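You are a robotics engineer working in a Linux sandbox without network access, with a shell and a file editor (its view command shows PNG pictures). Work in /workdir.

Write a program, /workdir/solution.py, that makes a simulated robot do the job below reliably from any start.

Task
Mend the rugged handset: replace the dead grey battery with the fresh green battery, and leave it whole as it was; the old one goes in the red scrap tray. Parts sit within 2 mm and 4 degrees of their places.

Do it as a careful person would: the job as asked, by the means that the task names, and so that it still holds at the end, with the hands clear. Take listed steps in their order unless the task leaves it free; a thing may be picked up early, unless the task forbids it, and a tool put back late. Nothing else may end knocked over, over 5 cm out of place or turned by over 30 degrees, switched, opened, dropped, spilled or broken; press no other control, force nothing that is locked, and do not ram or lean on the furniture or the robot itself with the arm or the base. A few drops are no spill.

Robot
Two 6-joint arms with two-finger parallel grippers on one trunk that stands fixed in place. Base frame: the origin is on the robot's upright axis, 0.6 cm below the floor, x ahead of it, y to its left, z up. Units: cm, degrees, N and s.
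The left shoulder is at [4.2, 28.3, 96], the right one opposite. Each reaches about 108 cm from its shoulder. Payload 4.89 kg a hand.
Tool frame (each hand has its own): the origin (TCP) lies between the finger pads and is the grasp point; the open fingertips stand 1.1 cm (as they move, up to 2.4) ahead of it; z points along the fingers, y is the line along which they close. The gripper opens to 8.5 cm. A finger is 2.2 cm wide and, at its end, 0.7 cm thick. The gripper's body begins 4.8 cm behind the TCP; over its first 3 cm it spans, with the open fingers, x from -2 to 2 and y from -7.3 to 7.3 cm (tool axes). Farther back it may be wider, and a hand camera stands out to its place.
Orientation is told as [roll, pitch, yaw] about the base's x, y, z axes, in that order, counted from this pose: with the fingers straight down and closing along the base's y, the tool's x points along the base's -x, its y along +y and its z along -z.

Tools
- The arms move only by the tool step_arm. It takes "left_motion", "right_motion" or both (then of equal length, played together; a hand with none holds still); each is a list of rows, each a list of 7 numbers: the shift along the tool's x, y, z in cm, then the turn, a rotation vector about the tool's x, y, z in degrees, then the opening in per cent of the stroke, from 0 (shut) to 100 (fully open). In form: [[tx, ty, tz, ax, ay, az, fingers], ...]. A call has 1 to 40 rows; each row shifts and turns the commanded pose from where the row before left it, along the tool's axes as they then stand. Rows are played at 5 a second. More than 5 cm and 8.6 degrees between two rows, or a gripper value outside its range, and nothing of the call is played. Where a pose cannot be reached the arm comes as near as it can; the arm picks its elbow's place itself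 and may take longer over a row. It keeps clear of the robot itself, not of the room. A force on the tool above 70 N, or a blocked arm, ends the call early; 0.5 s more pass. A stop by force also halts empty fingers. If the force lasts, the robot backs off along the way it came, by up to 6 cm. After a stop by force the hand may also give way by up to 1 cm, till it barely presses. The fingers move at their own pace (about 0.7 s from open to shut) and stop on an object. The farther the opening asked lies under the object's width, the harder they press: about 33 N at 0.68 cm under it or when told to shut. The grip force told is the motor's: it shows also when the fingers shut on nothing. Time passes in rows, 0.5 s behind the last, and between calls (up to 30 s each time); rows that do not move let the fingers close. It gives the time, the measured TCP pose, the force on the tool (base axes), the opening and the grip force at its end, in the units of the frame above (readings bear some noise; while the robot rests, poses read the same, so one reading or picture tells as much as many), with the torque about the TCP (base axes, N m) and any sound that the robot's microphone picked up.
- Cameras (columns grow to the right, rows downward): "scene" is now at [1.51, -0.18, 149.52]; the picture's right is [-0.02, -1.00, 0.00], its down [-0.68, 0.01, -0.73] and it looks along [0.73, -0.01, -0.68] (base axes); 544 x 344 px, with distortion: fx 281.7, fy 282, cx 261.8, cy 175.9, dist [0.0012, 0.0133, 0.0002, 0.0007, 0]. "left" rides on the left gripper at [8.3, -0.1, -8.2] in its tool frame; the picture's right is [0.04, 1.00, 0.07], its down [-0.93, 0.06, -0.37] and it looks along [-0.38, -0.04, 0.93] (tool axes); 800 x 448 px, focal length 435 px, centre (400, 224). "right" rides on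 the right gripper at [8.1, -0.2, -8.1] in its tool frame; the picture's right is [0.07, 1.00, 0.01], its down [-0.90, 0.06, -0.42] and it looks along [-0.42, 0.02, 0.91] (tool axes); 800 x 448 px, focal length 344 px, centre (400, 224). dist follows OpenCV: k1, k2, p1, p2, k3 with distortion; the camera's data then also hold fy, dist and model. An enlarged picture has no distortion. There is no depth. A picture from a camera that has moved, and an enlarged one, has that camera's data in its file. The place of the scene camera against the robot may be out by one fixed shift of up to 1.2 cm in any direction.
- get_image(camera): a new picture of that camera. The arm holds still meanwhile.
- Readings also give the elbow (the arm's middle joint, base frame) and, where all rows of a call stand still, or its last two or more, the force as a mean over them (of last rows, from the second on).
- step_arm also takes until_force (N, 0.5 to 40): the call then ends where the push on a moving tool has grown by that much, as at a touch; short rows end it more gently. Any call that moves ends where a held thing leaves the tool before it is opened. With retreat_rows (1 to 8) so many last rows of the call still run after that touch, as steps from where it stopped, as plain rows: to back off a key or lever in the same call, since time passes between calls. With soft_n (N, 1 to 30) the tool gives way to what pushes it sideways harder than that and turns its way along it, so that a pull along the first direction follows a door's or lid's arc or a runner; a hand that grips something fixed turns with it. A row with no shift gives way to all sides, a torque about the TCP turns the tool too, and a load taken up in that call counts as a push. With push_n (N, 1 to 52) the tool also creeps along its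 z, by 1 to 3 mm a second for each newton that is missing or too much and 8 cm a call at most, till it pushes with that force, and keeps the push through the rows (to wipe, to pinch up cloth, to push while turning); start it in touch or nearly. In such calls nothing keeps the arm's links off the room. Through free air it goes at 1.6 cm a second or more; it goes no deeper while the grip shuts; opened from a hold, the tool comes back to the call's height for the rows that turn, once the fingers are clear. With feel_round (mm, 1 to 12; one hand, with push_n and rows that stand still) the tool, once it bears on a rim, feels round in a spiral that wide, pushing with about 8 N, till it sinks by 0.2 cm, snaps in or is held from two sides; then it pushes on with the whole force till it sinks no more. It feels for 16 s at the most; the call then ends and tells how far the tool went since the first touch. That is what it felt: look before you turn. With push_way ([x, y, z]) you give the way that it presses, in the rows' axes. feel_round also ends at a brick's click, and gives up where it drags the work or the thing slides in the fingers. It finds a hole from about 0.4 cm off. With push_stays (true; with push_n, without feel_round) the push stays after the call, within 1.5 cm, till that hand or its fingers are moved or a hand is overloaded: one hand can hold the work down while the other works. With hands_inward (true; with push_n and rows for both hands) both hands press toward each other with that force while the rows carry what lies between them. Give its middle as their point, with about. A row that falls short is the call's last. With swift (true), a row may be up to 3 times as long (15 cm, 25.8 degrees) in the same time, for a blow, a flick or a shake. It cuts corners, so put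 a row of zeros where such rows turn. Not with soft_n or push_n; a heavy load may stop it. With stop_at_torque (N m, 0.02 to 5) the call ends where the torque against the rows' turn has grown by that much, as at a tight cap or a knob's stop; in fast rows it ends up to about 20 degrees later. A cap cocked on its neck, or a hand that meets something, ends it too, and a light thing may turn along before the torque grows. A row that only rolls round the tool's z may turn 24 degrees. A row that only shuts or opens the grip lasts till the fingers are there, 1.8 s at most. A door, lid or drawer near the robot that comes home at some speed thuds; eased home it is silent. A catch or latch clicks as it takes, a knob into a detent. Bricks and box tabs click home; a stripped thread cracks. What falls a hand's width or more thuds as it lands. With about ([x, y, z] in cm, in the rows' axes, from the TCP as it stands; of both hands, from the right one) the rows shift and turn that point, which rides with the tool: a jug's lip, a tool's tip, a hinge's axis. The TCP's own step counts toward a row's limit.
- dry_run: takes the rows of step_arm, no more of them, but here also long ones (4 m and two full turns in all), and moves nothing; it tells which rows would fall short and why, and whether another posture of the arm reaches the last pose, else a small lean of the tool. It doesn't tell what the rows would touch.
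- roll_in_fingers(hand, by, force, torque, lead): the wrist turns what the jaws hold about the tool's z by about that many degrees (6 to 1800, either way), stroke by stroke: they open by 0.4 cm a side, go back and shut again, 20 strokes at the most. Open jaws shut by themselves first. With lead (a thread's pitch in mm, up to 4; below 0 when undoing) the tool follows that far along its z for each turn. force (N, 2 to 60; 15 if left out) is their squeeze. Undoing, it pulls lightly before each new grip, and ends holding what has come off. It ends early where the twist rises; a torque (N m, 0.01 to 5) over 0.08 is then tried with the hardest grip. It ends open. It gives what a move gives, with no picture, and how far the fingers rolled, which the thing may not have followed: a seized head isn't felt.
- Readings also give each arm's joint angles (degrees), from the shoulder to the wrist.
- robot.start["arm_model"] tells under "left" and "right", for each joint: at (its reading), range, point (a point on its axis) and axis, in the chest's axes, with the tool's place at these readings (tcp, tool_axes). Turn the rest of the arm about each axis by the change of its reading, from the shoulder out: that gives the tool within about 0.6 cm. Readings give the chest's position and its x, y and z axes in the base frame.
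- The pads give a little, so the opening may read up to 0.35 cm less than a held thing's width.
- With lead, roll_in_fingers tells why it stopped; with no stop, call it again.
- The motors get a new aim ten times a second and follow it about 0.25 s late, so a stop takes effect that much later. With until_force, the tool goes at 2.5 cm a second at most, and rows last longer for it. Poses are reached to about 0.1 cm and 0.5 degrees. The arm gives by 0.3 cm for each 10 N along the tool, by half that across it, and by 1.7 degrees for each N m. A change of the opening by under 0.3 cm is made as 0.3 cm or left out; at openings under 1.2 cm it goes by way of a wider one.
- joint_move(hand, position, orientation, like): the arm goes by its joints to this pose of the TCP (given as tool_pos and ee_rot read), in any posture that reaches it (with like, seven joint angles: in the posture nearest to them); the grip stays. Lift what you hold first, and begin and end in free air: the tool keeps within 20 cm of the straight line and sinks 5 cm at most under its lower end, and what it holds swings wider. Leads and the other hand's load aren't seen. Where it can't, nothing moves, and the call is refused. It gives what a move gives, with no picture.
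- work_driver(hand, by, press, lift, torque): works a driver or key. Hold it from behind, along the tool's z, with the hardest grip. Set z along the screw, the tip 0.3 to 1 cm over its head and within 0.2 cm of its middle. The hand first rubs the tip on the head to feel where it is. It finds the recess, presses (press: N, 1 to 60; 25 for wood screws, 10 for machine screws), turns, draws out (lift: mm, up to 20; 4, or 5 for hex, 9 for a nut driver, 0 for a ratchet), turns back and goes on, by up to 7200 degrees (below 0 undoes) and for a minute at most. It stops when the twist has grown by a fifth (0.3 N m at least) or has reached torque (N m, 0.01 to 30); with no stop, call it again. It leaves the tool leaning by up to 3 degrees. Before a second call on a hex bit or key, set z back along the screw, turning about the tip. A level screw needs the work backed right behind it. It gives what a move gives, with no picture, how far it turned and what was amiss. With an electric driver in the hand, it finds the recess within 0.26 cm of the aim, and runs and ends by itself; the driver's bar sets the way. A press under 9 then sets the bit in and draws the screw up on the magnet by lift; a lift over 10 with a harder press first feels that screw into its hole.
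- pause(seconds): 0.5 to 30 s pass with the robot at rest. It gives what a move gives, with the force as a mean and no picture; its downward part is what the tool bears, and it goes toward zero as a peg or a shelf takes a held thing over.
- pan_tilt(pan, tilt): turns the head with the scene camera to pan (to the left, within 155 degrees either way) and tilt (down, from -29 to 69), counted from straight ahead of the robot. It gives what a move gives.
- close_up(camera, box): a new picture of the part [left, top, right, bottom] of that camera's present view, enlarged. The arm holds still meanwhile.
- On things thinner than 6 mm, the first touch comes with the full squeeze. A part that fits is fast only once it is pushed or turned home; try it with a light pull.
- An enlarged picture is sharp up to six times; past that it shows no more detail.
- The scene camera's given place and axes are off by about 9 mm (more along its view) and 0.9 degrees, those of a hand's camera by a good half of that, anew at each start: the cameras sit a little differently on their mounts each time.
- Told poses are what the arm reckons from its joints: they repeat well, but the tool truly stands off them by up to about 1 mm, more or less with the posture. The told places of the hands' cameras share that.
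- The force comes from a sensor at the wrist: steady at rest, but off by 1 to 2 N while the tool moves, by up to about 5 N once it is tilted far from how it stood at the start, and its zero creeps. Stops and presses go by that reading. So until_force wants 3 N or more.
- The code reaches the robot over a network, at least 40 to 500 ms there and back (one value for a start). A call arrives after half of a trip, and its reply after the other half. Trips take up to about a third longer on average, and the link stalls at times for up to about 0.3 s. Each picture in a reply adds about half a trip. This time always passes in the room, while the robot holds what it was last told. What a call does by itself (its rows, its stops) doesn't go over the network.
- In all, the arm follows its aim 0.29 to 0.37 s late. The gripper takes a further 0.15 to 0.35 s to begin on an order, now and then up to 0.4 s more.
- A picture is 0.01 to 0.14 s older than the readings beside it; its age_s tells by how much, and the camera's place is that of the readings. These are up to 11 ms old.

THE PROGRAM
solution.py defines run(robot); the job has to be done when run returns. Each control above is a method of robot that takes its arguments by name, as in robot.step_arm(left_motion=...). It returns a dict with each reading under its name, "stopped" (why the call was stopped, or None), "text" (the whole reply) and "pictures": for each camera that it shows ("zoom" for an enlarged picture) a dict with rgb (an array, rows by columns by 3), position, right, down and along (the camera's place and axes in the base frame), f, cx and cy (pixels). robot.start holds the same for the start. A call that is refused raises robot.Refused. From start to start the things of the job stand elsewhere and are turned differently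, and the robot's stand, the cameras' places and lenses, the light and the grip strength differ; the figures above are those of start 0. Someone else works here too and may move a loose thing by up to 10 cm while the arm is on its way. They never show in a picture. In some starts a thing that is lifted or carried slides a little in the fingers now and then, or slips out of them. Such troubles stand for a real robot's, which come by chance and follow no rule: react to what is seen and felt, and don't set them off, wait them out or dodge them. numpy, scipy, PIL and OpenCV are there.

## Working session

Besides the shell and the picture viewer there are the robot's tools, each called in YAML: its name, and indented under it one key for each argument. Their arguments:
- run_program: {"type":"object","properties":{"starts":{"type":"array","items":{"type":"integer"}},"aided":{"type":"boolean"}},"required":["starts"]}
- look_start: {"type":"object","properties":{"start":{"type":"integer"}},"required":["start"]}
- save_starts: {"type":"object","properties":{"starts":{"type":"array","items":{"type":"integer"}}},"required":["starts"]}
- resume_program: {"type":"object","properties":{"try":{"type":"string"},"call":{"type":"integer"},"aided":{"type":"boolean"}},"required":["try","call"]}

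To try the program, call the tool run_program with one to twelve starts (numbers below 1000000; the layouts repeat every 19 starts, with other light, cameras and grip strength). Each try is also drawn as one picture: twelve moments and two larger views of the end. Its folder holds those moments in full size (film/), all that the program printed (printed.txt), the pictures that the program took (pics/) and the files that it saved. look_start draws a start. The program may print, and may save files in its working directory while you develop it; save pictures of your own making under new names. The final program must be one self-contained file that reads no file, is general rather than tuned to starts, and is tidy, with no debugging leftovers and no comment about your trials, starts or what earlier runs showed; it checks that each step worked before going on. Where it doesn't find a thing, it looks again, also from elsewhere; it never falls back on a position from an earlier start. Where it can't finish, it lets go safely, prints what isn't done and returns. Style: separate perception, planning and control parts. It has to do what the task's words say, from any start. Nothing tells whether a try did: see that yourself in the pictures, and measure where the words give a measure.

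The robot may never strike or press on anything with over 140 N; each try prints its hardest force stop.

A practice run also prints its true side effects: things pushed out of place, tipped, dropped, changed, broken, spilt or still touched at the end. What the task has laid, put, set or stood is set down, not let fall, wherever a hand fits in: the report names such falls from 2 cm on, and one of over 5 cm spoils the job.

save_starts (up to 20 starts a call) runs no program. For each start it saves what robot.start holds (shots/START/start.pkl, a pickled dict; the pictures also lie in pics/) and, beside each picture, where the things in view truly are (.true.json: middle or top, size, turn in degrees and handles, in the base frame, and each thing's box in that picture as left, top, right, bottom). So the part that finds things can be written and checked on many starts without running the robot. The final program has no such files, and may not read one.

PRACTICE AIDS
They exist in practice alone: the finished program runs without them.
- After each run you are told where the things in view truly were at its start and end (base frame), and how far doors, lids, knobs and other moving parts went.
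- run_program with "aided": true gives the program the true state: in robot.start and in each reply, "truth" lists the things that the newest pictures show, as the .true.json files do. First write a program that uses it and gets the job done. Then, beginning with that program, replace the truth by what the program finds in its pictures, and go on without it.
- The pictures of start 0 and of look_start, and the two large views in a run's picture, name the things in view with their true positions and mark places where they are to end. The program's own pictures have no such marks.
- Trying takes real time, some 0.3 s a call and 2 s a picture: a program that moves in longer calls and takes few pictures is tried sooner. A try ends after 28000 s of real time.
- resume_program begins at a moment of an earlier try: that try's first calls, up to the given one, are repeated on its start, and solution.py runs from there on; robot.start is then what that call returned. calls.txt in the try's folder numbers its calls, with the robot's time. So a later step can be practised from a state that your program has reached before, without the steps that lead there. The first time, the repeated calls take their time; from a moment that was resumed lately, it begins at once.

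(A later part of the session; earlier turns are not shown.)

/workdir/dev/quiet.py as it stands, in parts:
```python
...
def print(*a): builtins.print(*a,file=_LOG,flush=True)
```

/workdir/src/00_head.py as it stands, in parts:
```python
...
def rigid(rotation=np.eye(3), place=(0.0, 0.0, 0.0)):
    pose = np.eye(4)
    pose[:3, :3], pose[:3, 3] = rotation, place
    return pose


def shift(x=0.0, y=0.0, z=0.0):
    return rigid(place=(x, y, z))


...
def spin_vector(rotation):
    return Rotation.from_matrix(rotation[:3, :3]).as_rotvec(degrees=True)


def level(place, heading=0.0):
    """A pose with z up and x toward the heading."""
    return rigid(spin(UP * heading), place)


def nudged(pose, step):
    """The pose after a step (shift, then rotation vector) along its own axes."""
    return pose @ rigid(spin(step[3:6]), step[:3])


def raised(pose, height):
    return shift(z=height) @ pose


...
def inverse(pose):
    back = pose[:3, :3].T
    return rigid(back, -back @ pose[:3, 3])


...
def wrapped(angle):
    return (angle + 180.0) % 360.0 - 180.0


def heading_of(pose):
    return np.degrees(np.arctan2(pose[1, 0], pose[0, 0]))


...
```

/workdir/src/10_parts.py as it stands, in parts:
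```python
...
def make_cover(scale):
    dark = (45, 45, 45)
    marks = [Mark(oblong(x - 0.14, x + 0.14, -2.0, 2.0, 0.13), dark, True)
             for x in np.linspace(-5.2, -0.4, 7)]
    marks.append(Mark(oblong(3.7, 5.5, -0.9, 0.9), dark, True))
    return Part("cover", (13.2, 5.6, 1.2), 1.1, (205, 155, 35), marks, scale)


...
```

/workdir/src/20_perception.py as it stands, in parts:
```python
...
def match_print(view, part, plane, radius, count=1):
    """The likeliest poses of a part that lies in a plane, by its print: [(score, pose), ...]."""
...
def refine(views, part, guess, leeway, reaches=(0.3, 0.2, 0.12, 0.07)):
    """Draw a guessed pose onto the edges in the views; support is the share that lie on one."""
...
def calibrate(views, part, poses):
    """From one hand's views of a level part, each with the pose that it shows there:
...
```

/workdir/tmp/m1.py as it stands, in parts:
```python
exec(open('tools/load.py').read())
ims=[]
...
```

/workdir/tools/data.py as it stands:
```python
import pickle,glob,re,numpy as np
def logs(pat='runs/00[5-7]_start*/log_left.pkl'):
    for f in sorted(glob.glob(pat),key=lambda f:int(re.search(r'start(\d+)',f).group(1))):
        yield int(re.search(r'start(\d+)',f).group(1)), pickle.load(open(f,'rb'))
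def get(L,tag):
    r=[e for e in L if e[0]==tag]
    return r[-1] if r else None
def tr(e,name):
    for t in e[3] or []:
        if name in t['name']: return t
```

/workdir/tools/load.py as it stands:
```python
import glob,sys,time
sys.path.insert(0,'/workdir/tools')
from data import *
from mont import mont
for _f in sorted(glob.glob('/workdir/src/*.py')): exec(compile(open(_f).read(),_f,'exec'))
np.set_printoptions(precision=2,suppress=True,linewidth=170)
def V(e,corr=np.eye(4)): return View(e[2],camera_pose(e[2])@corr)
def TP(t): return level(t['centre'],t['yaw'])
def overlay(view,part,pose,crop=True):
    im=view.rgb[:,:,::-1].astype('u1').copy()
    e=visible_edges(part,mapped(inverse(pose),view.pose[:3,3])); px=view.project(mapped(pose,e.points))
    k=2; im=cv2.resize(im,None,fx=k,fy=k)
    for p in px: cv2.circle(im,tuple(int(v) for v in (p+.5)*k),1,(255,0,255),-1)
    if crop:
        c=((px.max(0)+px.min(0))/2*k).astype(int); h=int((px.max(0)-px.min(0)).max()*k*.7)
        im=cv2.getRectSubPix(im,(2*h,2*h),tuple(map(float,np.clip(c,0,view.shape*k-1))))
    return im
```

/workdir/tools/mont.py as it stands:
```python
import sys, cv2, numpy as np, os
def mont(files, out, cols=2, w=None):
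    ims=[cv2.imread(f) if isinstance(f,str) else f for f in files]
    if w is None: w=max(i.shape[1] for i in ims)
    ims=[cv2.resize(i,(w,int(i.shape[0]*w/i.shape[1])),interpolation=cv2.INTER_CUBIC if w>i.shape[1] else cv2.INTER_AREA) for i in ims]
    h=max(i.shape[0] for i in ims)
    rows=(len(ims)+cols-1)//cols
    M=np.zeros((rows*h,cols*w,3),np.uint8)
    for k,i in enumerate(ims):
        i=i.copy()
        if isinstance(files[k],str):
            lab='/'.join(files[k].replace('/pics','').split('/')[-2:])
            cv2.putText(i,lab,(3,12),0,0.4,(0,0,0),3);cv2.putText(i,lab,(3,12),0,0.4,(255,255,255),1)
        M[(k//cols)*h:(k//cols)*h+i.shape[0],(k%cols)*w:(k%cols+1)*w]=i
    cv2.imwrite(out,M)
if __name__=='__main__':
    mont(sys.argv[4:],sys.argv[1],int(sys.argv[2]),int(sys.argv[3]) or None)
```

View /workdir/tmp/a.png

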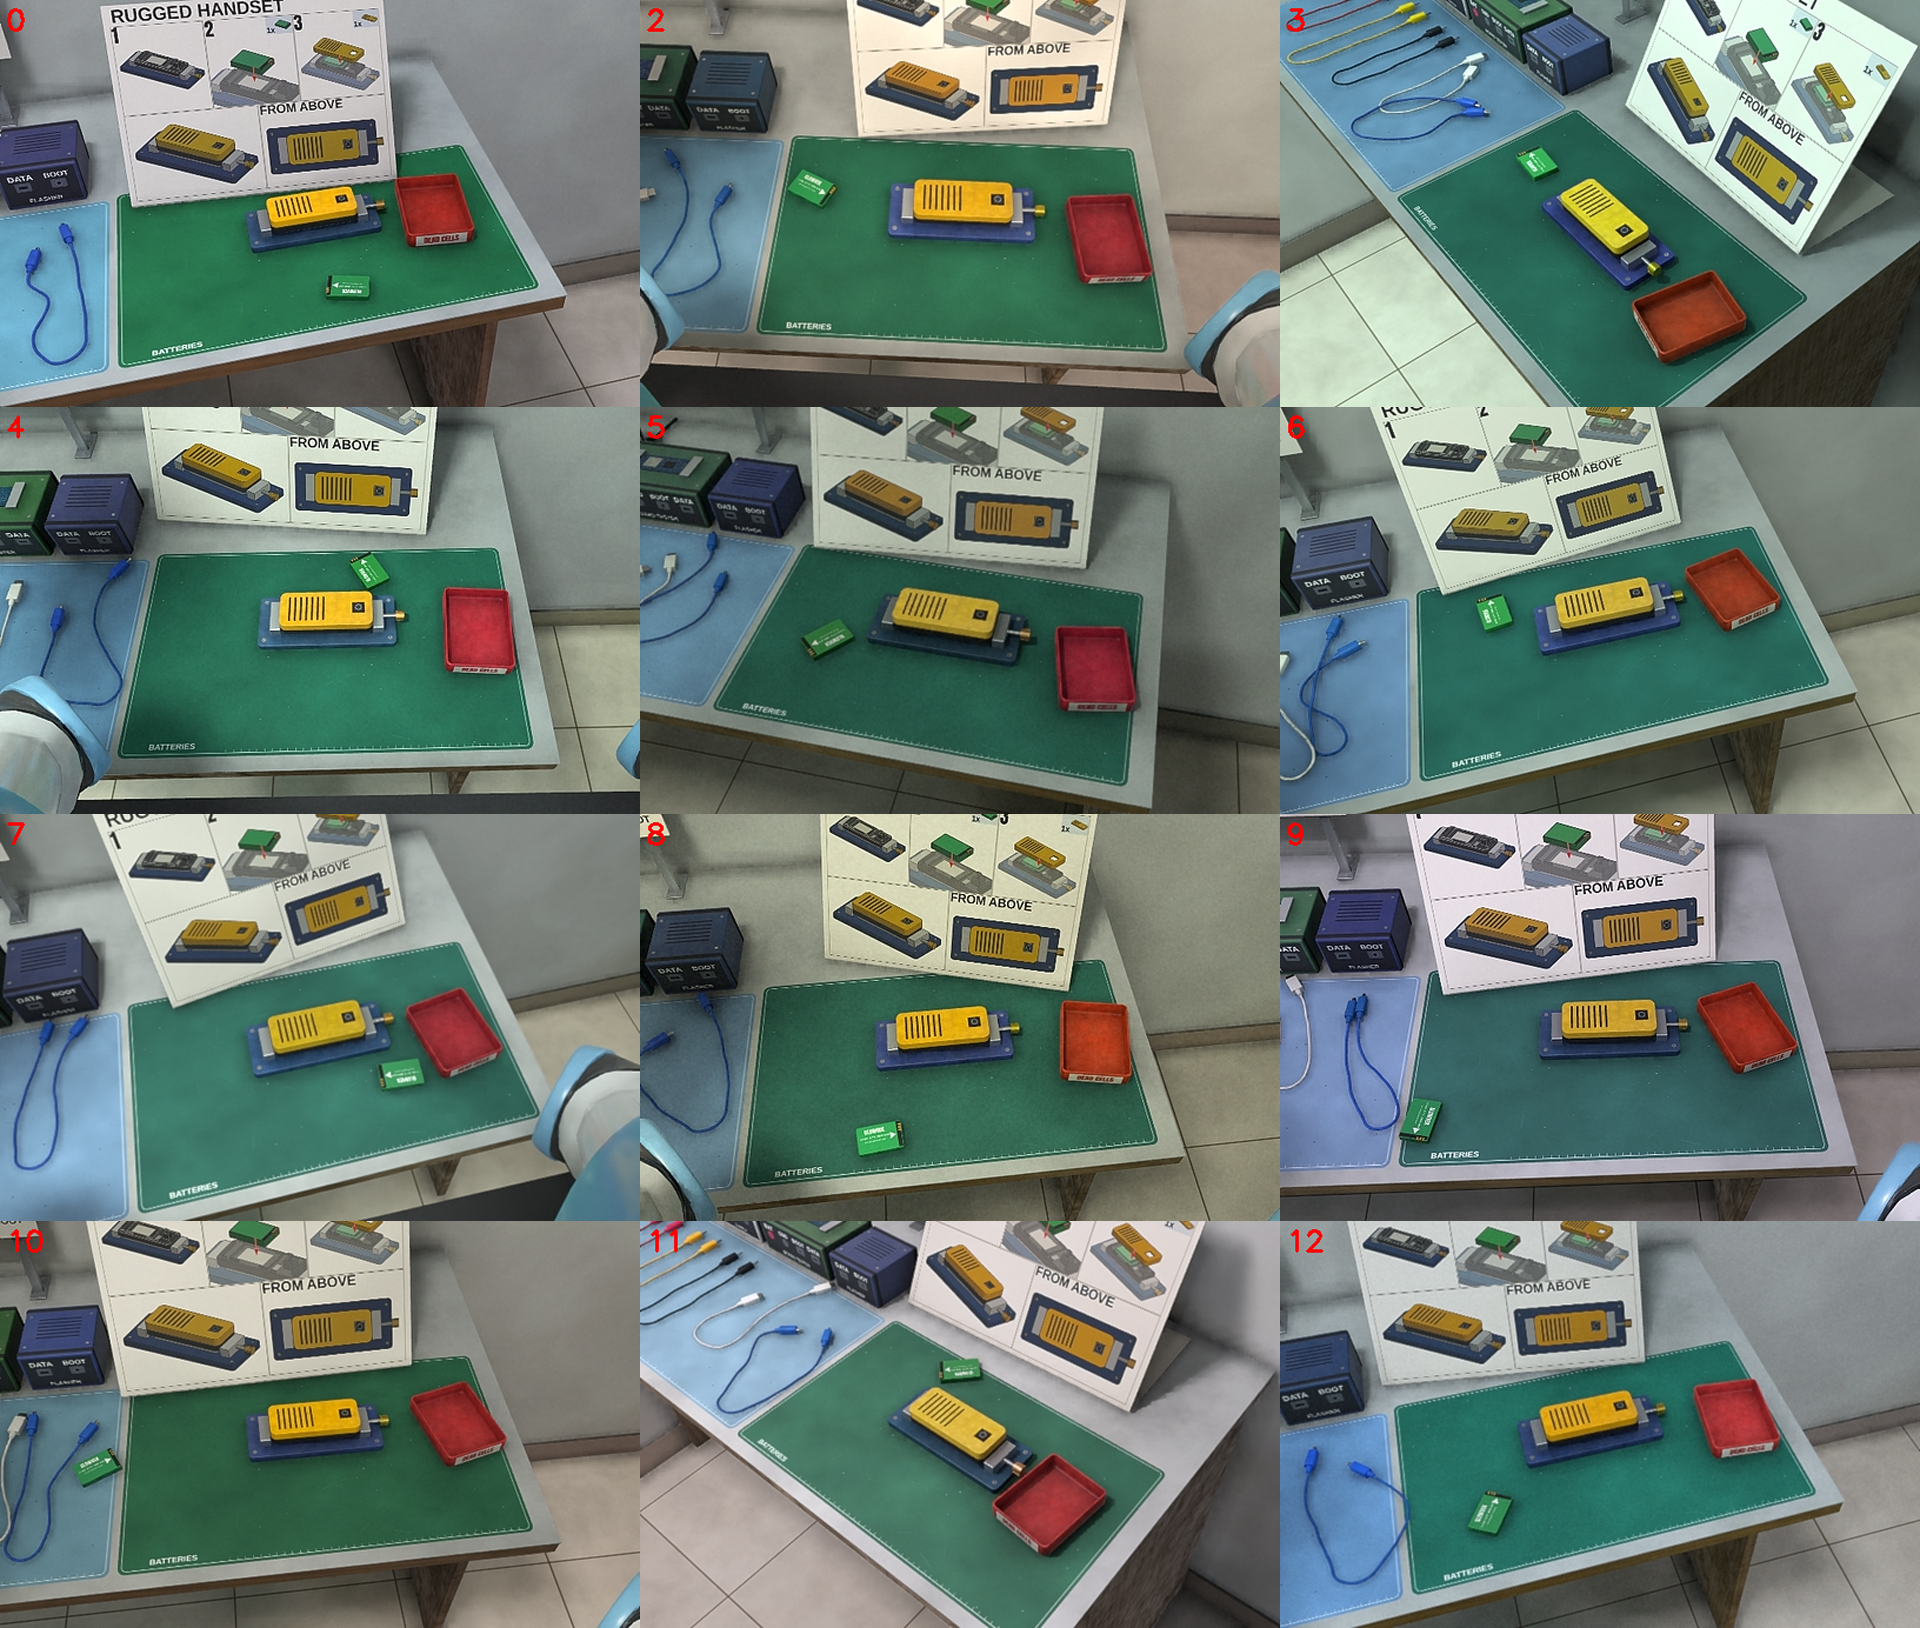

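```bash
cd /workdir && cat > tmp/m2.py <<'E'
exec(open('tools/load.py').read())
ims=[]
for n,L in logs():
    if n!=8: continue
    for t in 'v0 v4 cg ch2 d0 dh dt tray f0 f4 f6 c2'.split():
        e=get(L,t)
        if e is None: continue
        im=np.ascontiguousarray(e[2]['rgb'][:,:,::-1]); cv2.putText(im,t,(5,25),0,0.8,(0,0,255),2); ims.append(im)
mont(ims[:12],'tmp/a.png',3,640)
E
python3 tmp/m2.py
```

```text
(no output)
```

View /workdir/tmp/a.png

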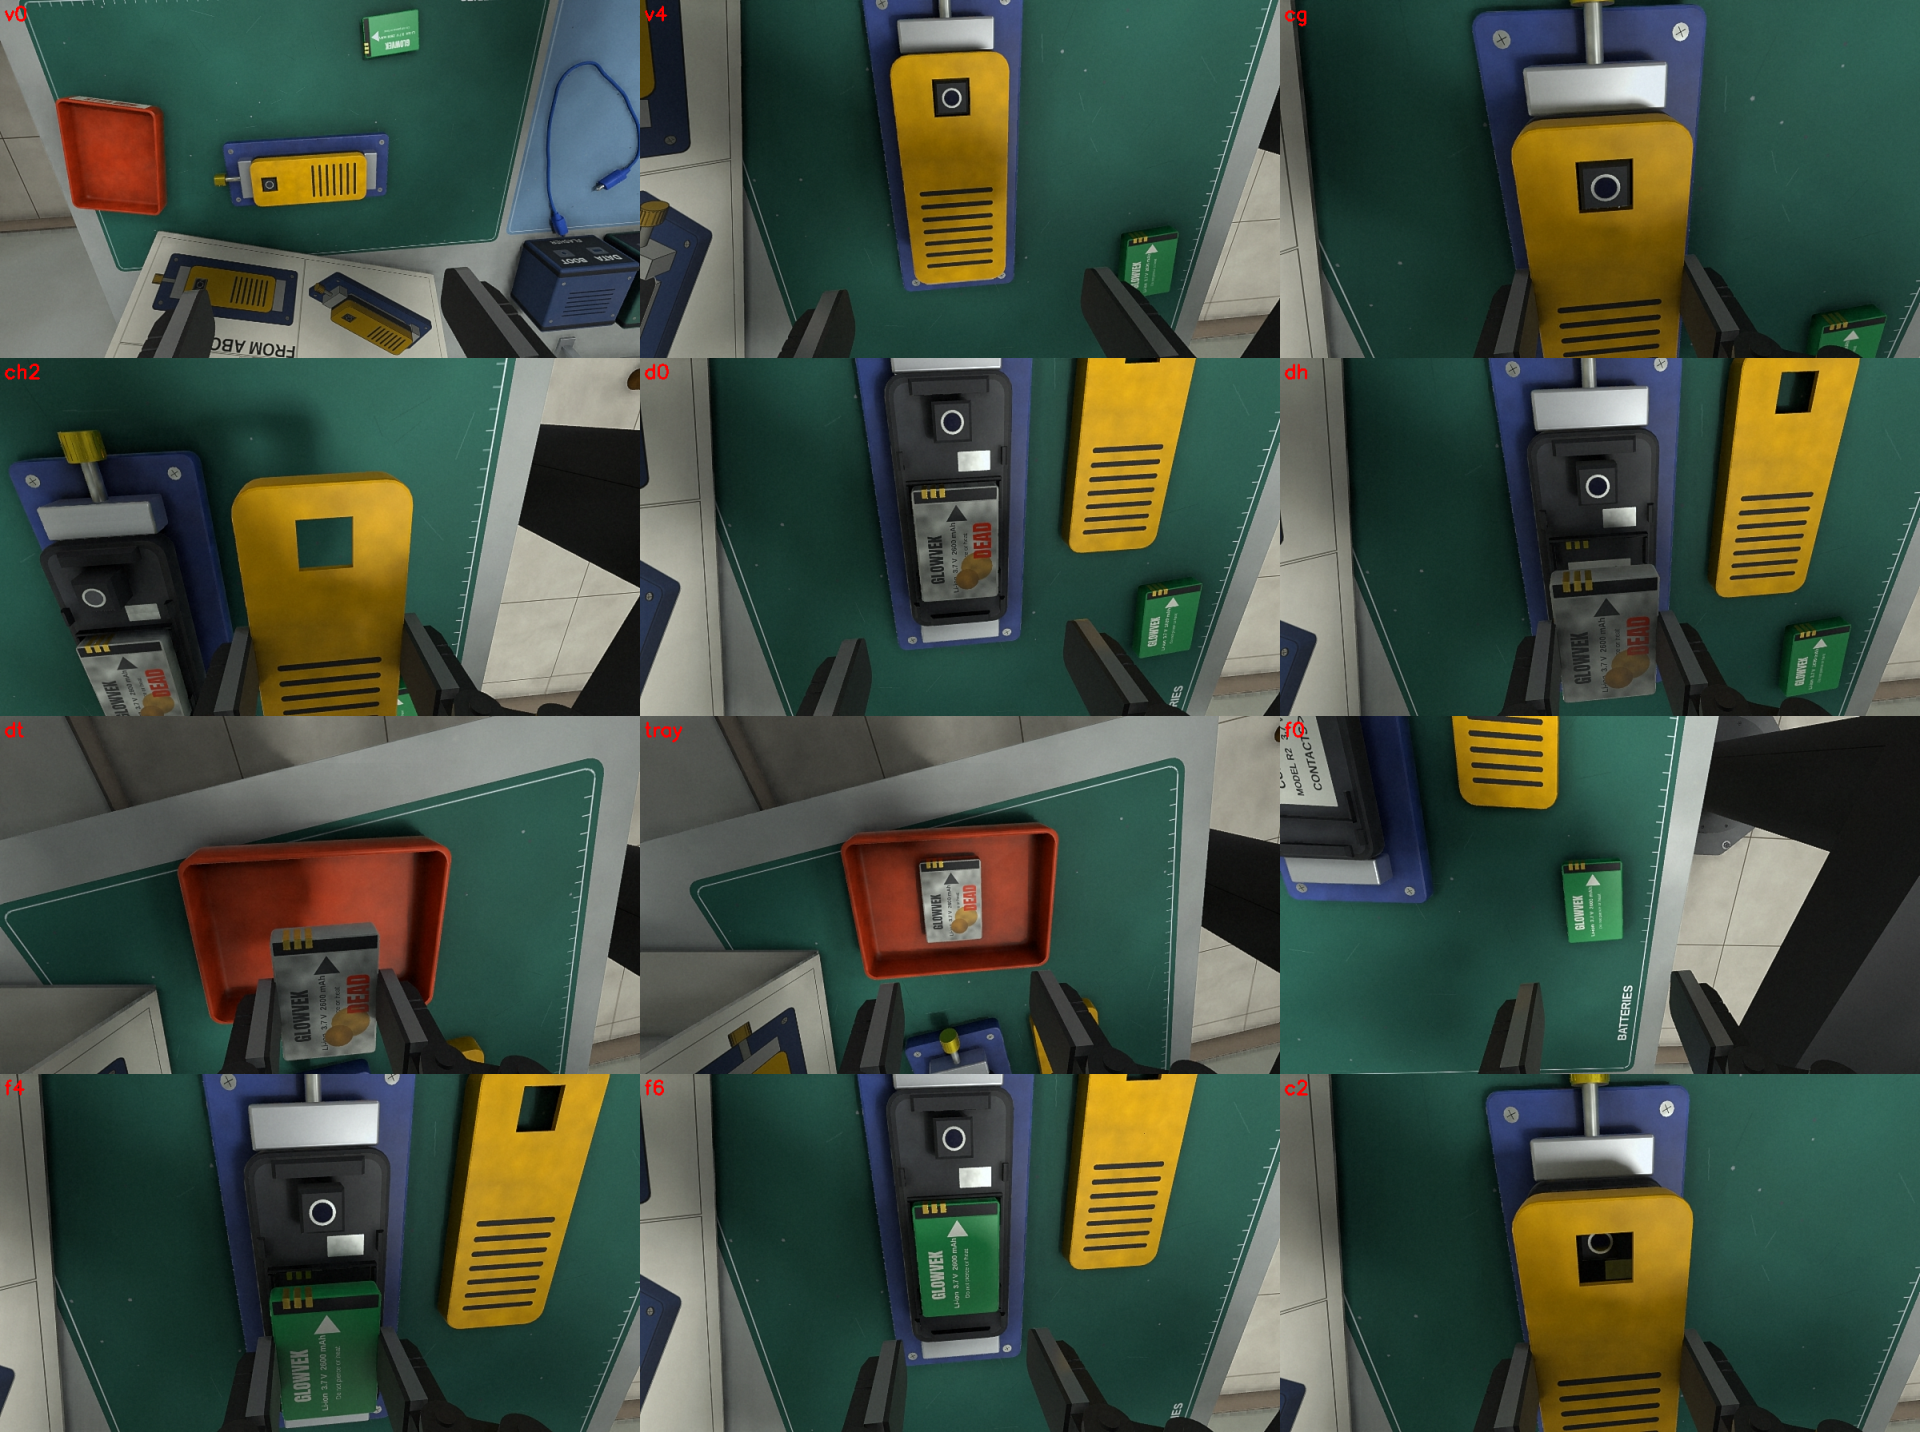

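```bash
cd /workdir && cat > src/21_locate.py <<'E'
def first_good(fits):
    """The best of a series of fits, which is cut short once one leaves no doubt."""
    best = Fit(np.eye(4), 0.0)
    for fit in fits:
        best = max(best, fit, key=lambda item: item.support)
        if best.support > CERTAIN:
            break
    return best


def locate(view, part, planes, radius, leeway, count=4):
    """Fit a part that lies in about one of the planes, within `radius` of its origin."""
    matches = [match for plane in planes for match in match_print(view, part, plane, radius, 2)]
    matches.sort(key=lambda match: -match[0])
    return first_good(refine([view], part, pose, leeway) for score, pose in matches[:count] if score > 0.25)


def locate_held(view, part, guess):
    """Fit a part that may have slid or swung between the pads."""
    slips = sorted(product((0, -0.35, 0.35, -0.8, 0.8), (0, -0.4, -0.8, 0.4), (0, -8, 8, -18, 18)),
                   key=lambda slip: 1.5 * abs(slip[0]) + abs(slip[1]) + abs(slip[2]) / 12)
    return first_good(refine([view], part, nudged(guess, (x, 0, z, 0, pitch, 0)), HELD_POSE)
                      for x, z, pitch in slips[:40])

CERTAIN=0.8
HELD_POSE = (1.0, 0.1, 1.0, 0.2, 10.0, 0.3)
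E
cat > tools/t1.py <<'E'
exec(open('tools/load.py').read())
out={}
for n,L in logs():
    t0=time.time()
    c=tr(get(L,'v4'),'cover'); T=TP(c); cov=make_cover(1.0)
    views=[V(get(L,t)) for t in ('v0','v1','v2','v3','v4')]
    poses=[];sup=[]
    g=level(T[:3,3]+[1,-1,0.5])
    for v in views:
        h=v.pose[2,3]-g[2,3]
        f=locate(v,cov,[raised(g,k*h) for k in (-.16,-.08,0,.08,.16)],4,ANY_POSE); poses.append(f.pose); sup.append(round(f.support,2))
    corr,pose,s=calibrate(views,cov,poses)
    top=get(L,'touch')[1]['left_tool_pos'][2]-2.4
    dz=top-.6*s-pose[2,3]
    corr=inverse(views[-1].pose)@shift(z=dz)@views[-1].pose@corr; pose=raised(pose,dz)
    w=get(L,'cg')[1]['left_gripper_width']
    print(n,sup,'corr',corr[:3,3],spin_vector(corr),'err',pose[:3,3]-T[:3,3],'%.1f'%wrapped(heading_of(pose)-c['yaw']),'s %.3f %.3f %.3f'%(s,c['size'][0]/13.2,w/5.6),'%.1fs'%(time.time()-t0))
    out[n]=(corr,pose,s)
pickle.dump(out,open('tmp/cal.pkl','wb'))
E
python3 tools/t1.py
cat > tools/t2.py <<'E'
exec(open('tools/load.py').read())
cal=pickle.load(open('tmp/cal.pkl','rb'))
R0=np.diag([-1.,1,-1])
def tool(e): return rigid(Rotation.from_euler('xyz',e[1]['left_ee_rot'],degrees=True).as_matrix()@R0,e[1]['left_tool_pos'])
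for tag,name,mk in [('d0','dead',make_dead_battery),('tray','dead',make_dead_battery),('f0','fresh',make_fresh_battery),('f1','fresh',make_fresh_battery),('f6','fresh',make_fresh_battery),('c0','cover',make_cover),('c4','cover',make_cover)]:
  print(tag)
  for n,L in logs():
    corr,home,s=cal[n]; e=get(L,tag)
    if e is None or tr(e,name) is None: continue
    t0=time.time(); T=TP(tr(e,name)); v=V(e,corr); part=mk(s)
    g=level(T[:3,3]+[1,-1,0])
    sc=match_print(v,part,g,6,2)
    f=locate(v,part,[g],6,ANY_POSE); f2=locate(v,part,[g],6,RESTING_POSE)
    d=inverse(T)@f.pose; d2=inverse(T)@f2.pose
    print('  ',n,'sc %.2f %.2f'%(sc[0][0],sc[1][0]),'sup %.2f'%f.support,d[:3,3],spin_vector(d),'| %.2f'%f2.support,d2[:2,3],'%.1f'%spin_vector(d2)[2],'tilt',tr(e,name)['tilt'],'%.1fs'%(time.time()-t0))
E
python3 tools/t2.py
```

```text
0 [0.93, 0.91, 0.88, 0.91, 0.87] corr [-0.34 -0.23  0.89] [ 0.15 -0.11  0.  ] err [-0.02 -0.08  0.02] 0.7 s 0.928 0.924 0.923 3.2s
2 [0.96, 0.97, 0.97, 0.97, 0.97] corr [-0.1   0.28 -0.91] [-0.18  0.12 -0.07] err [-0.02  0.07 -0.08] 0.1 s 1.045 1.045 1.043 3.3s
3 [0.95, 0.96, 0.93, 0.96, 0.96] corr [-0.52 -0.01  0.98] [ 0.32  0.1  -0.07] err [0.05 0.06 0.  ] 0.1 s 1.044 1.038 1.038 3.3s
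4 [0.95, 0.96, 0.93, 0.97, 0.95] corr [-0.34 -0.13 -0.05] [-0.3  -0.43  0.04] err [0.01 0.01 0.03] -0.3 s 0.986 0.985 0.986 3.4s
5 [0.94, 0.92, 0.9, 0.91, 0.92] corr [-0.61 -0.55  0.07] [0.02 0.24 0.  ] err [-0.05  0.04  0.  ] -0.6 s 1.060 1.061 1.064 3.4s
6 [0.94, 0.91, 0.89, 0.91, 0.9] corr [-0.02 -0.49  0.57] [-0.29  0.43 -0.03] err [ 0.01  0.05 -0.06] 0.2 s 1.010 1.008 1.012 3.4s
7 [0.94, 0.95, 0.92, 0.95, 0.93] corr [ 0.19 -0.49  0.  ] [-0.4   0.51  0.03] err [0.03 0.06 0.  ] 0.7 s 0.999 1.000 1.007 3.4s
8 [0.96, 0.97, 0.97, 0.98, 0.96] corr [-0.25 -0.15  0.01] [ 0.27  0.21 -0.05] err [-0.01  0.03 -0.08] -0.4 s 0.978 0.977 0.980 3.2s
9 [0.93, 0.94, 0.9, 0.91, 0.9] corr [ 0.11 -0.07  0.3 ] [ 0.31  0.39 -0.02] err [-0.06 -0.01 -0.07] 0.2 s 0.975 0.970 0.971 3.3s
10 [0.95, 0.96, 0.93, 0.98, 0.93] corr [ 0.13  0.01 -0.27] [-0.22 -0.26  0.03] err [-0.03 -0.03  0.03] 0.9 s 0.963 0.962 0.964 3.2s
11 [0.94, 0.9, 0.89, 0.9, 0.91] corr [ 0.48  0.09 -0.14] [-0.19  0.05  0.05] err [0.01 0.03 0.  ] 0.3 s 1.061 1.053 1.057 3.3s
12 [0.95, 0.96, 0.93, 0.97, 0.95] corr [ 0.1  -0.43  0.27] [ 0.09  0.59 -0.09] err [-0.05  0.04 -0.09] -0.3 s 0.996 0.992 1.002 3.4s
13 [0.95, 0.96, 0.96, 0.98, 0.94] corr [ 0.48  0.04 -0.49] [-0.29 -0.04 -0.07] err [ 0.   -0.06 -0.04] 0.4 s 0.991 0.992 0.996 3.3s
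14 [0.95, 0.97, 0.93, 0.97, 0.92] corr [ 0.12 -0.07 -0.57] [ 0.45  0.09 -0.01] err [ 0.03  0.   -0.01] -0.3 s 1.002 1.000 0.998 3.3s
d0
   0 sc 0.76 0.51 sup 1.00 [ 0.08 -0.1   0.02] [0.64 0.18 0.52] | 0.99 [ 0.07 -0.11] 0.6 tilt 0 0.3s
   2 sc 0.77 0.47 sup 1.00 [-0.06 -0.05 -0.01] [0.02 0.01 0.07] | 1.00 [-0.05 -0.05] 0.1 tilt 0 0.2s
   3 sc 0.73 0.49 sup 1.00 [ 0.02  0.02 -0.02] [ 0.49 -0.04 -0.01] | 1.00 [0.03 0.02] -0.0 tilt 0 0.2s
   4 sc 0.80 0.48 sup 1.00 [ 0.01  0.01 -0.01] [ 0.25  0.09 -0.45] | 1.00 [0.02 0.01] -0.4 tilt 0 0.2s
   5 sc 0.82 0.53 sup 0.96 [-0.06 -0.05 -0.05] [ 0.35  0.03 -0.68] | 0.87 [-0.04 -0.05] -0.7 tilt 0 0.2s
   6 sc 0.76 0.53 sup 0.97 [-0.07 -0.01 -0.12] [0.45 0.29 0.1 ] | 0.75 [-0.01 -0.01] 0.0 tilt 0 0.3s
   7 sc 0.75 0.52 sup 0.99 [-0.05 -0.01 -0.03] [0.57 0.01 0.58] | 0.99 [-0.04 -0.01] 0.6 tilt 0 0.2s
   8 sc 0.71 0.49 sup 0.99 [ 0.01 -0.03 -0.03] [-0.05  0.2  -0.4 ] | 0.99 [ 0.02 -0.03] -0.4 tilt 0 0.2s
   9 sc 0.79 0.55 sup 0.99 [-0.05 -0.03  0.04] [0.69 0.06 0.07] | 0.99 [-0.06 -0.04] 0.1 tilt 0 0.2s
   10 sc 0.69 0.52 sup 0.99 [ 0.01 -0.02  0.01] [0.62 0.2  0.73] | 0.98 [ 0.01 -0.02] 0.8 tilt 0 0.2s
   11 sc 0.73 0.58 sup 0.95 [ 0.07 -0.01 -0.  ] [ 0.89 -0.1   0.23] | 0.93 [ 0.07 -0.01] 0.2 tilt 0 0.2s
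   12 sc 0.72 0.51 sup 0.99 [-0.1  -0.03 -0.13] [ 0.2   0.33 -0.4 ] | 0.87 [-0.05 -0.02] -0.6 tilt 0 0.3s
   13 sc 0.81 0.48 sup 1.00 [-0.01  0.   -0.01] [ 0.09 -0.    0.32] | 0.99 [-0.01  0.  ] 0.3 tilt 0 0.2s
   14 sc 0.72 0.56 sup 1.00 [-0.01  0.04  0.04] [ 0.04  0.05 -0.31] | 1.00 [-0.02  0.04] -0.3 tilt 0 0.2s
tray
   0 sc 0.84 0.44 sup 0.82 [ 0.15 -0.09  0.09] [ 1.41 -0.34 -0.27] | 0.79 [ 0.12 -0.09] -0.2 tilt 0 0.3s
   2 sc 0.84 0.54 sup 0.98 [-0.05 -0.02 -0.21] [-0.71  0.51  0.15] | 0.92 [ 0.02 -0.01] -0.1 tilt 0 0.2s
   3 sc 0.79 0.49 sup 0.95 [-0.09 -0.03 -0.02] [0.47 0.28 0.08] | 0.96 [-0.08 -0.03] 0.1 tilt 0 0.2s
   4 sc 0.79 0.55 sup 0.98 [-0.02 -0.02 -0.06] [-0.15  0.41  0.22] | 0.98 [ 0.01 -0.02] 0.2 tilt 0 0.2s
   5 sc 0.67 0.50 sup 0.89 [-0.08  0.01 -0.13] [ 0.31  0.74 -0.54] | 0.85 [-0.02  0.01] -0.6 tilt 0 0.2s
   6 sc 0.76 0.55 sup 0.87 [-0.11  0.02 -0.16] [0.43 0.97 0.36] | 0.85 [-0.03  0.02] 0.2 tilt 0 0.2s
   7 sc 0.59 0.50 sup 0.20 [5.71 2.91 1.08] [ -32.68   -0.82 -176.49] | 0.15 [5.28 3.05] 176.3 tilt 0 0.2s
   8 sc 0.79 0.49 sup 0.98 [-0.1  -0.02 -0.16] [-0.39  0.52 -0.33] | 0.94 [-0.03 -0.01] -0.5 tilt 0 0.2s
   9 sc 0.74 0.59 sup 0.87 [-0.05 -0.04 -0.19] [-0.21  1.16  0.28] | 0.85 [ 0.04 -0.04] 0.1 tilt 0 0.2s
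   10 sc 0.84 0.52 sup 0.90 [-0.1   0.01 -0.1 ] [0.03 0.76 0.89] | 0.91 [-0.05  0.  ] 0.8 tilt 0 0.2s
   11 sc 0.81 0.53 sup 0.83 [-0.02 -0.01 -0.01] [ 0.93 -0.08  0.32] | 0.84 [-0.02 -0.01] 0.3 tilt 0 0.2s
   12 sc 0.83 0.55 sup 0.93 [-0.13  0.02 -0.25] [0.06 0.78 0.12] | 0.78 [-0.01  0.02] -0.1 tilt 0 0.2s
   13 sc 0.79 0.52 sup 0.98 [-0.03 -0.01 -0.05] [-0.3   0.09  0.11] | 0.98 [-0.01 -0.01] 0.1 tilt 0 0.2s
   14 sc 0.77 0.59 sup 0.97 [-0.07  0.01 -0.03] [-0.16  0.47 -0.09] | 0.97 [-0.05  0.01] -0.1 tilt 0 0.2s
f0
   0 sc 0.93 0.61 sup 0.84 [-0.04  0.05  0.01] [0.42 0.27 0.38] | 0.87 [-0.05  0.05] 0.4 tilt 0 0.2s
   2 sc 0.86 0.55 sup 0.96 [-0.05 -0.01 -0.08] [-0.24 -0.14 -0.04] | 0.97 [-0.03 -0.01] -0.1 tilt 0 0.2s
   3 sc 0.81 0.60 sup 0.91 [-0.   -0.03 -0.06] [-0.35  0.33 -0.15] | 0.87 [ 0.03 -0.03] -0.2 tilt 0 0.2s
   4 sc 0.94 0.64 sup 0.91 [-0.06  0.09  0.01] [0.07 0.4  0.25] | 0.94 [-0.06  0.09] 0.2 tilt 0 0.2s
   5 sc 0.92 0.64 sup 0.85 [ 0.03  0.04 -0.08] [ 0.07  0.06 -0.76] | 0.81 [0.07 0.04] -0.8 tilt 0 0.2s
   6 sc 0.88 0.54 sup 0.85 [-0.09  0.   -0.23] [-0.18  0.87  0.58] | 0.78 [ 0.01 -0.  ] 0.6 tilt 0 0.2s
   7 sc 0.89 0.62 sup 0.87 [-0.03 -0.03 -0.09] [ 0.2   0.3  -0.02] | 0.82 [ 0.01 -0.03] -0.0 tilt 0 0.2s
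   8 sc 0.79 0.53 sup 0.98 [-0.08  0.01 -0.14] [-0.13  0.3  -0.43] | 0.94 [-0.02  0.02] -0.5 tilt 0 0.2s
   9 sc 0.83 0.51 sup 0.81 [-0.03  0.03 -0.09] [0.12 0.58 0.31] | 0.78 [0.01 0.03] 0.3 tilt 0 0.2s
   10 sc 0.84 0.52 sup 0.84 [-0.15  0.01 -0.26] [-0.32  2.06  1.07] | 0.85 [-0.03 -0.  ] 1.0 tilt 0 0.2s
   11 sc 0.93 0.56 sup 0.81 [-0.    0.01  0.02] [ 0.69 -0.05  0.49] | 0.89 [-0.02  0.01] 0.5 tilt 0 0.2s
   12 sc 0.79 0.53 sup 0.95 [-0.22  0.13 -0.39] [-0.26  1.07  0.67] | 0.66 [-0.03  0.11] 0.1 tilt 0 0.2s
   13 sc 0.86 0.61 sup 0.96 [ 0.   -0.   -0.07] [-0.2   0.26  0.15] | 0.96 [ 0.03 -0.  ] 0.1 tilt 0 0.2s
   14 sc 0.85 0.59 sup 0.88 [-0.26 -0.04 -0.43] [-1.38  1.88  0.33] | 0.78 [-0.07 -0.01] -0.3 tilt 0 0.2s
f1
   0 sc 0.93 0.54 sup 0.97 [-0.04  0.03  0.06] [-0.11  0.35  0.46] | 0.86 [-0.07  0.03] 0.5 tilt 0 0.2s
   2 sc 0.87 0.57 sup 0.98 [-0.03 -0.01 -0.06] [-0.27  0.13 -0.07] | 0.97 [ 0.   -0.01] -0.1 tilt 0 0.2s
   3 sc 0.69 0.54 sup 0.98 [ 0.03 -0.    0.06] [-0.16  0.16 -0.12] | 0.91 [0.01 0.  ] -0.2 tilt 0 0.2s
   4 sc 0.94 0.62 sup 0.98 [-0.03  0.02  0.04] [0.06 0.05 0.29] | 0.98 [-0.05  0.02] 0.3 tilt 0 0.2s
   5 sc 0.92 0.61 sup 0.96 [ 0.01  0.06 -0.1 ] [-0.24  0.22 -0.66] | 0.83 [0.07 0.06] -0.8 tilt 0 0.2s
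   6 sc 0.96 0.52 sup 0.97 [-0.01  0.03 -0.02] [-0.01  0.21  0.49] | 0.97 [0.   0.03] 0.4 tilt 0 0.2s
   7 sc 0.85 0.53 sup 0.97 [-0.06 -0.02 -0.09] [-0.02  0.04 -0.07] | 0.92 [-0.01 -0.02] -0.1 tilt 0 0.2s
   8 sc 0.89 0.60 sup 0.98 [-0.04 -0.01 -0.02] [-0.22  0.37 -0.26] | 0.98 [-0.02 -0.01] -0.3 tilt 0 0.2s
   9 sc 0.88 0.58 sup 0.97 [-0.01  0.04 -0.01] [-0.01  0.36  0.28] | 0.97 [0.   0.04] 0.2 tilt 0 0.2s
   10 sc 0.93 0.52 sup 0.92 [-0.01 -0.05  0.01] [0.68 0.33 1.06] | 0.88 [-0.01 -0.06] 1.1 tilt 0 0.2s
   11 sc 0.94 0.51 sup 0.96 [-0.04  0.   -0.04] [0.84 0.23 0.48] | 0.96 [-0.01 -0.  ] 0.5 tilt 0 0.2s
   12 sc 0.89 0.60 sup 0.94 [-0.08  0.08 -0.1 ] [0.13 0.28 0.5 ] | 0.92 [-0.    0.06] 0.4 tilt 0 0.2s
   13 sc 0.70 0.60 sup 0.97 [ 0.03  0.01 -0.07] [-0.38  0.29  0.28] | 0.97 [0.07 0.01] 0.1 tilt 0 0.2s
   14 sc 0.72 0.59 sup 0.84 [-0.09 -0.08 -0.07] [-0.84  0.67  0.45] | 0.82 [-0.04 -0.06] 0.1 tilt 0 0.3s
f6
   2 sc 0.85 0.59 sup 1.00 [-0.   -0.02 -0.09] [-0.47 -0.   -0.35] | 0.96 [ 0.02 -0.02] -0.4 tilt 1 0.2s
   3 sc 0.83 0.62 sup 0.97 [-0.05  0.05 -0.03] [0.15 0.08 0.09] | 1.00 [-0.04  0.05] 0.1 tilt 0 0.3s
   4 sc 0.91 0.52 sup 0.98 [ 0.   -0.02 -0.  ] [-0.04  0.   -0.06] | 0.99 [ 0.   -0.02] -0.1 tilt 0 0.3s
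   5 sc 0.93 0.59 sup 0.96 [-0.01  0.   -0.06] [-0.15  0.32 -0.69] | 0.88 [0.01 0.  ] -0.8 tilt 0 0.3s
   6 sc 0.82 0.59 sup 0.94 [-0.02  0.02 -0.04] [ 1.07  0.46 -0.14] | 0.87 [0.   0.01] -0.1 tilt 1 0.3s
   7 sc 0.74 0.67 sup 0.91 [ 0.    0.01 -0.11] [ 0.54  0.4  -0.14] | 0.84 [ 0.04 -0.  ] -0.1 tilt 0 0.3s
   8 sc 0.77 0.55 sup 0.91 [-0.06 -0.08  0.  ] [-0.04  0.28 -0.34] | 0.91 [-0.06 -0.08] -0.4 tilt 0 0.3s
   11 sc 0.87 0.58 sup 0.94 [ 0.02 -0.09 -0.04] [0.21 0.36 0.59] | 0.98 [ 0.04 -0.09] 0.6 tilt 0 0.3s
   13 sc 0.84 0.60 sup 1.00 [ 0.04  0.06 -0.08] [-0.32 -0.23  0.5 ] | 0.93 [0.06 0.06] 0.4 tilt 1 0.3s
   14 sc 0.78 0.64 sup 0.99 [-0.03 -0.03  0.  ] [-0.15  0.38 -0.09] | 0.98 [-0.03 -0.03] -0.1 tilt 0 0.3s
c0
   2 sc 0.76 0.41 sup 0.94 [-0.04  0.05 -0.06] [-0.14  0.18  0.13] | 0.94 [-0.01  0.05] 0.1 tilt 0 0.6s
   3 sc 0.68 0.40 sup 0.92 [-0.04 -0.02 -0.04] [0.18 0.14 0.09] | 0.89 [-0.02 -0.02] 0.1 tilt 0 0.6s
   4 sc 0.80 0.41 sup 0.91 [-0.01 -0.04 -0.01] [ 0.04 -0.01 -0.29] | 0.90 [ 0.   -0.04] -0.3 tilt 0 0.6s
   5 sc 0.79 0.41 sup 0.87 [ 0.   -0.02 -0.01] [-0.13 -0.06 -0.55] | 0.87 [ 0.01 -0.02] -0.6 tilt 0 0.6s
   6 sc 0.60 0.33 sup 0.87 [ 0.   -0.06 -0.09] [0.24 0.03 0.06] | 0.85 [ 0.06 -0.05] 0.1 tilt 0 0.6s
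   7 sc 0.81 0.39 sup 0.92 [ 0.02 -0.05 -0.05] [0.22 0.18 0.61] | 0.90 [ 0.05 -0.05] 0.7 tilt 0 0.6s
   8 sc 0.72 0.41 sup 0.95 [-0.03 -0.03 -0.  ] [-0.    0.19 -0.34] | 0.94 [-0.03 -0.03] -0.3 tilt 0 0.6s
   11 sc 0.51 0.40 sup 0.87 [ 0.02 -0.02  0.  ] [0.37 0.1  0.28] | 0.87 [ 0.02 -0.01] 0.4 tilt 0 0.6s
   13 sc 0.71 0.42 sup 0.94 [ 0.04  0.05 -0.03] [-0.04  0.09  0.32] | 0.94 [0.05 0.05] 0.3 tilt 0 0.6s
   14 sc 0.56 0.42 sup 0.92 [ 0.01 -0.01  0.04] [ 0.09  0.16 -0.27] | 0.90 [-0.01 -0.01] -0.3 tilt 0 0.6s
c4
   2 sc 0.71 0.31 sup 0.97 [-0.08 -0.02 -0.09] [-0.06  0.13 -0.03] | 0.94 [-0.04 -0.02] -0.1 tilt 0 0.6s
   3 sc 0.62 0.35 sup 0.95 [-0.09 -0.05 -0.01] [0.22 0.18 0.01] | 0.93 [-0.09 -0.04] 0.1 tilt 0 0.6s
   4 sc 0.75 0.34 sup 0.95 [-0.02 -0.01  0.  ] [ 0.08  0.17 -0.14] | 0.93 [-0.03 -0.01] -0.1 tilt 0 0.6s
   5 sc 0.81 0.40 sup 0.92 [-0.02 -0.04 -0.01] [-0.09  0.04 -0.49] | 0.90 [-0.01 -0.04] -0.5 tilt 0 0.6s
   6 sc 0.54 0.31 sup 0.91 [-0.06  0.03 -0.08] [0.08 0.11 0.09] | 0.87 [-0.01  0.03] 0.1 tilt 0 0.6s
   7 sc 0.56 0.31 sup 0.93 [ 0.01 -0.01 -0.06] [0.15 0.1  0.01] | 0.93 [ 0.05 -0.01] 0.0 tilt 0 0.6s
   8 sc 0.63 0.33 sup 0.97 [-0.02 -0.01 -0.08] [-0.03  0.26 -0.31] | 0.92 [ 0.03 -0.01] -0.3 tilt 0 0.6s
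   11 sc 0.60 0.35 sup 0.89 [-0.01  0.    0.02] [0.27 0.01 0.27] | 0.90 [-0.03  0.01] 0.3 tilt 0 0.6s
   13 sc 0.46 0.33 sup 0.94 [ 0.05  0.02 -0.07] [ 0.01  0.17 -0.05] | 0.92 [0.09 0.02] -0.0 tilt 0 0.6s
   14 sc 0.57 0.36 sup 0.94 [-0.04  0.01 -0.04] [-0.03  0.21 -0.25] | 0.90 [-0.02  0.01] -0.3 tilt 0 0.6s
```

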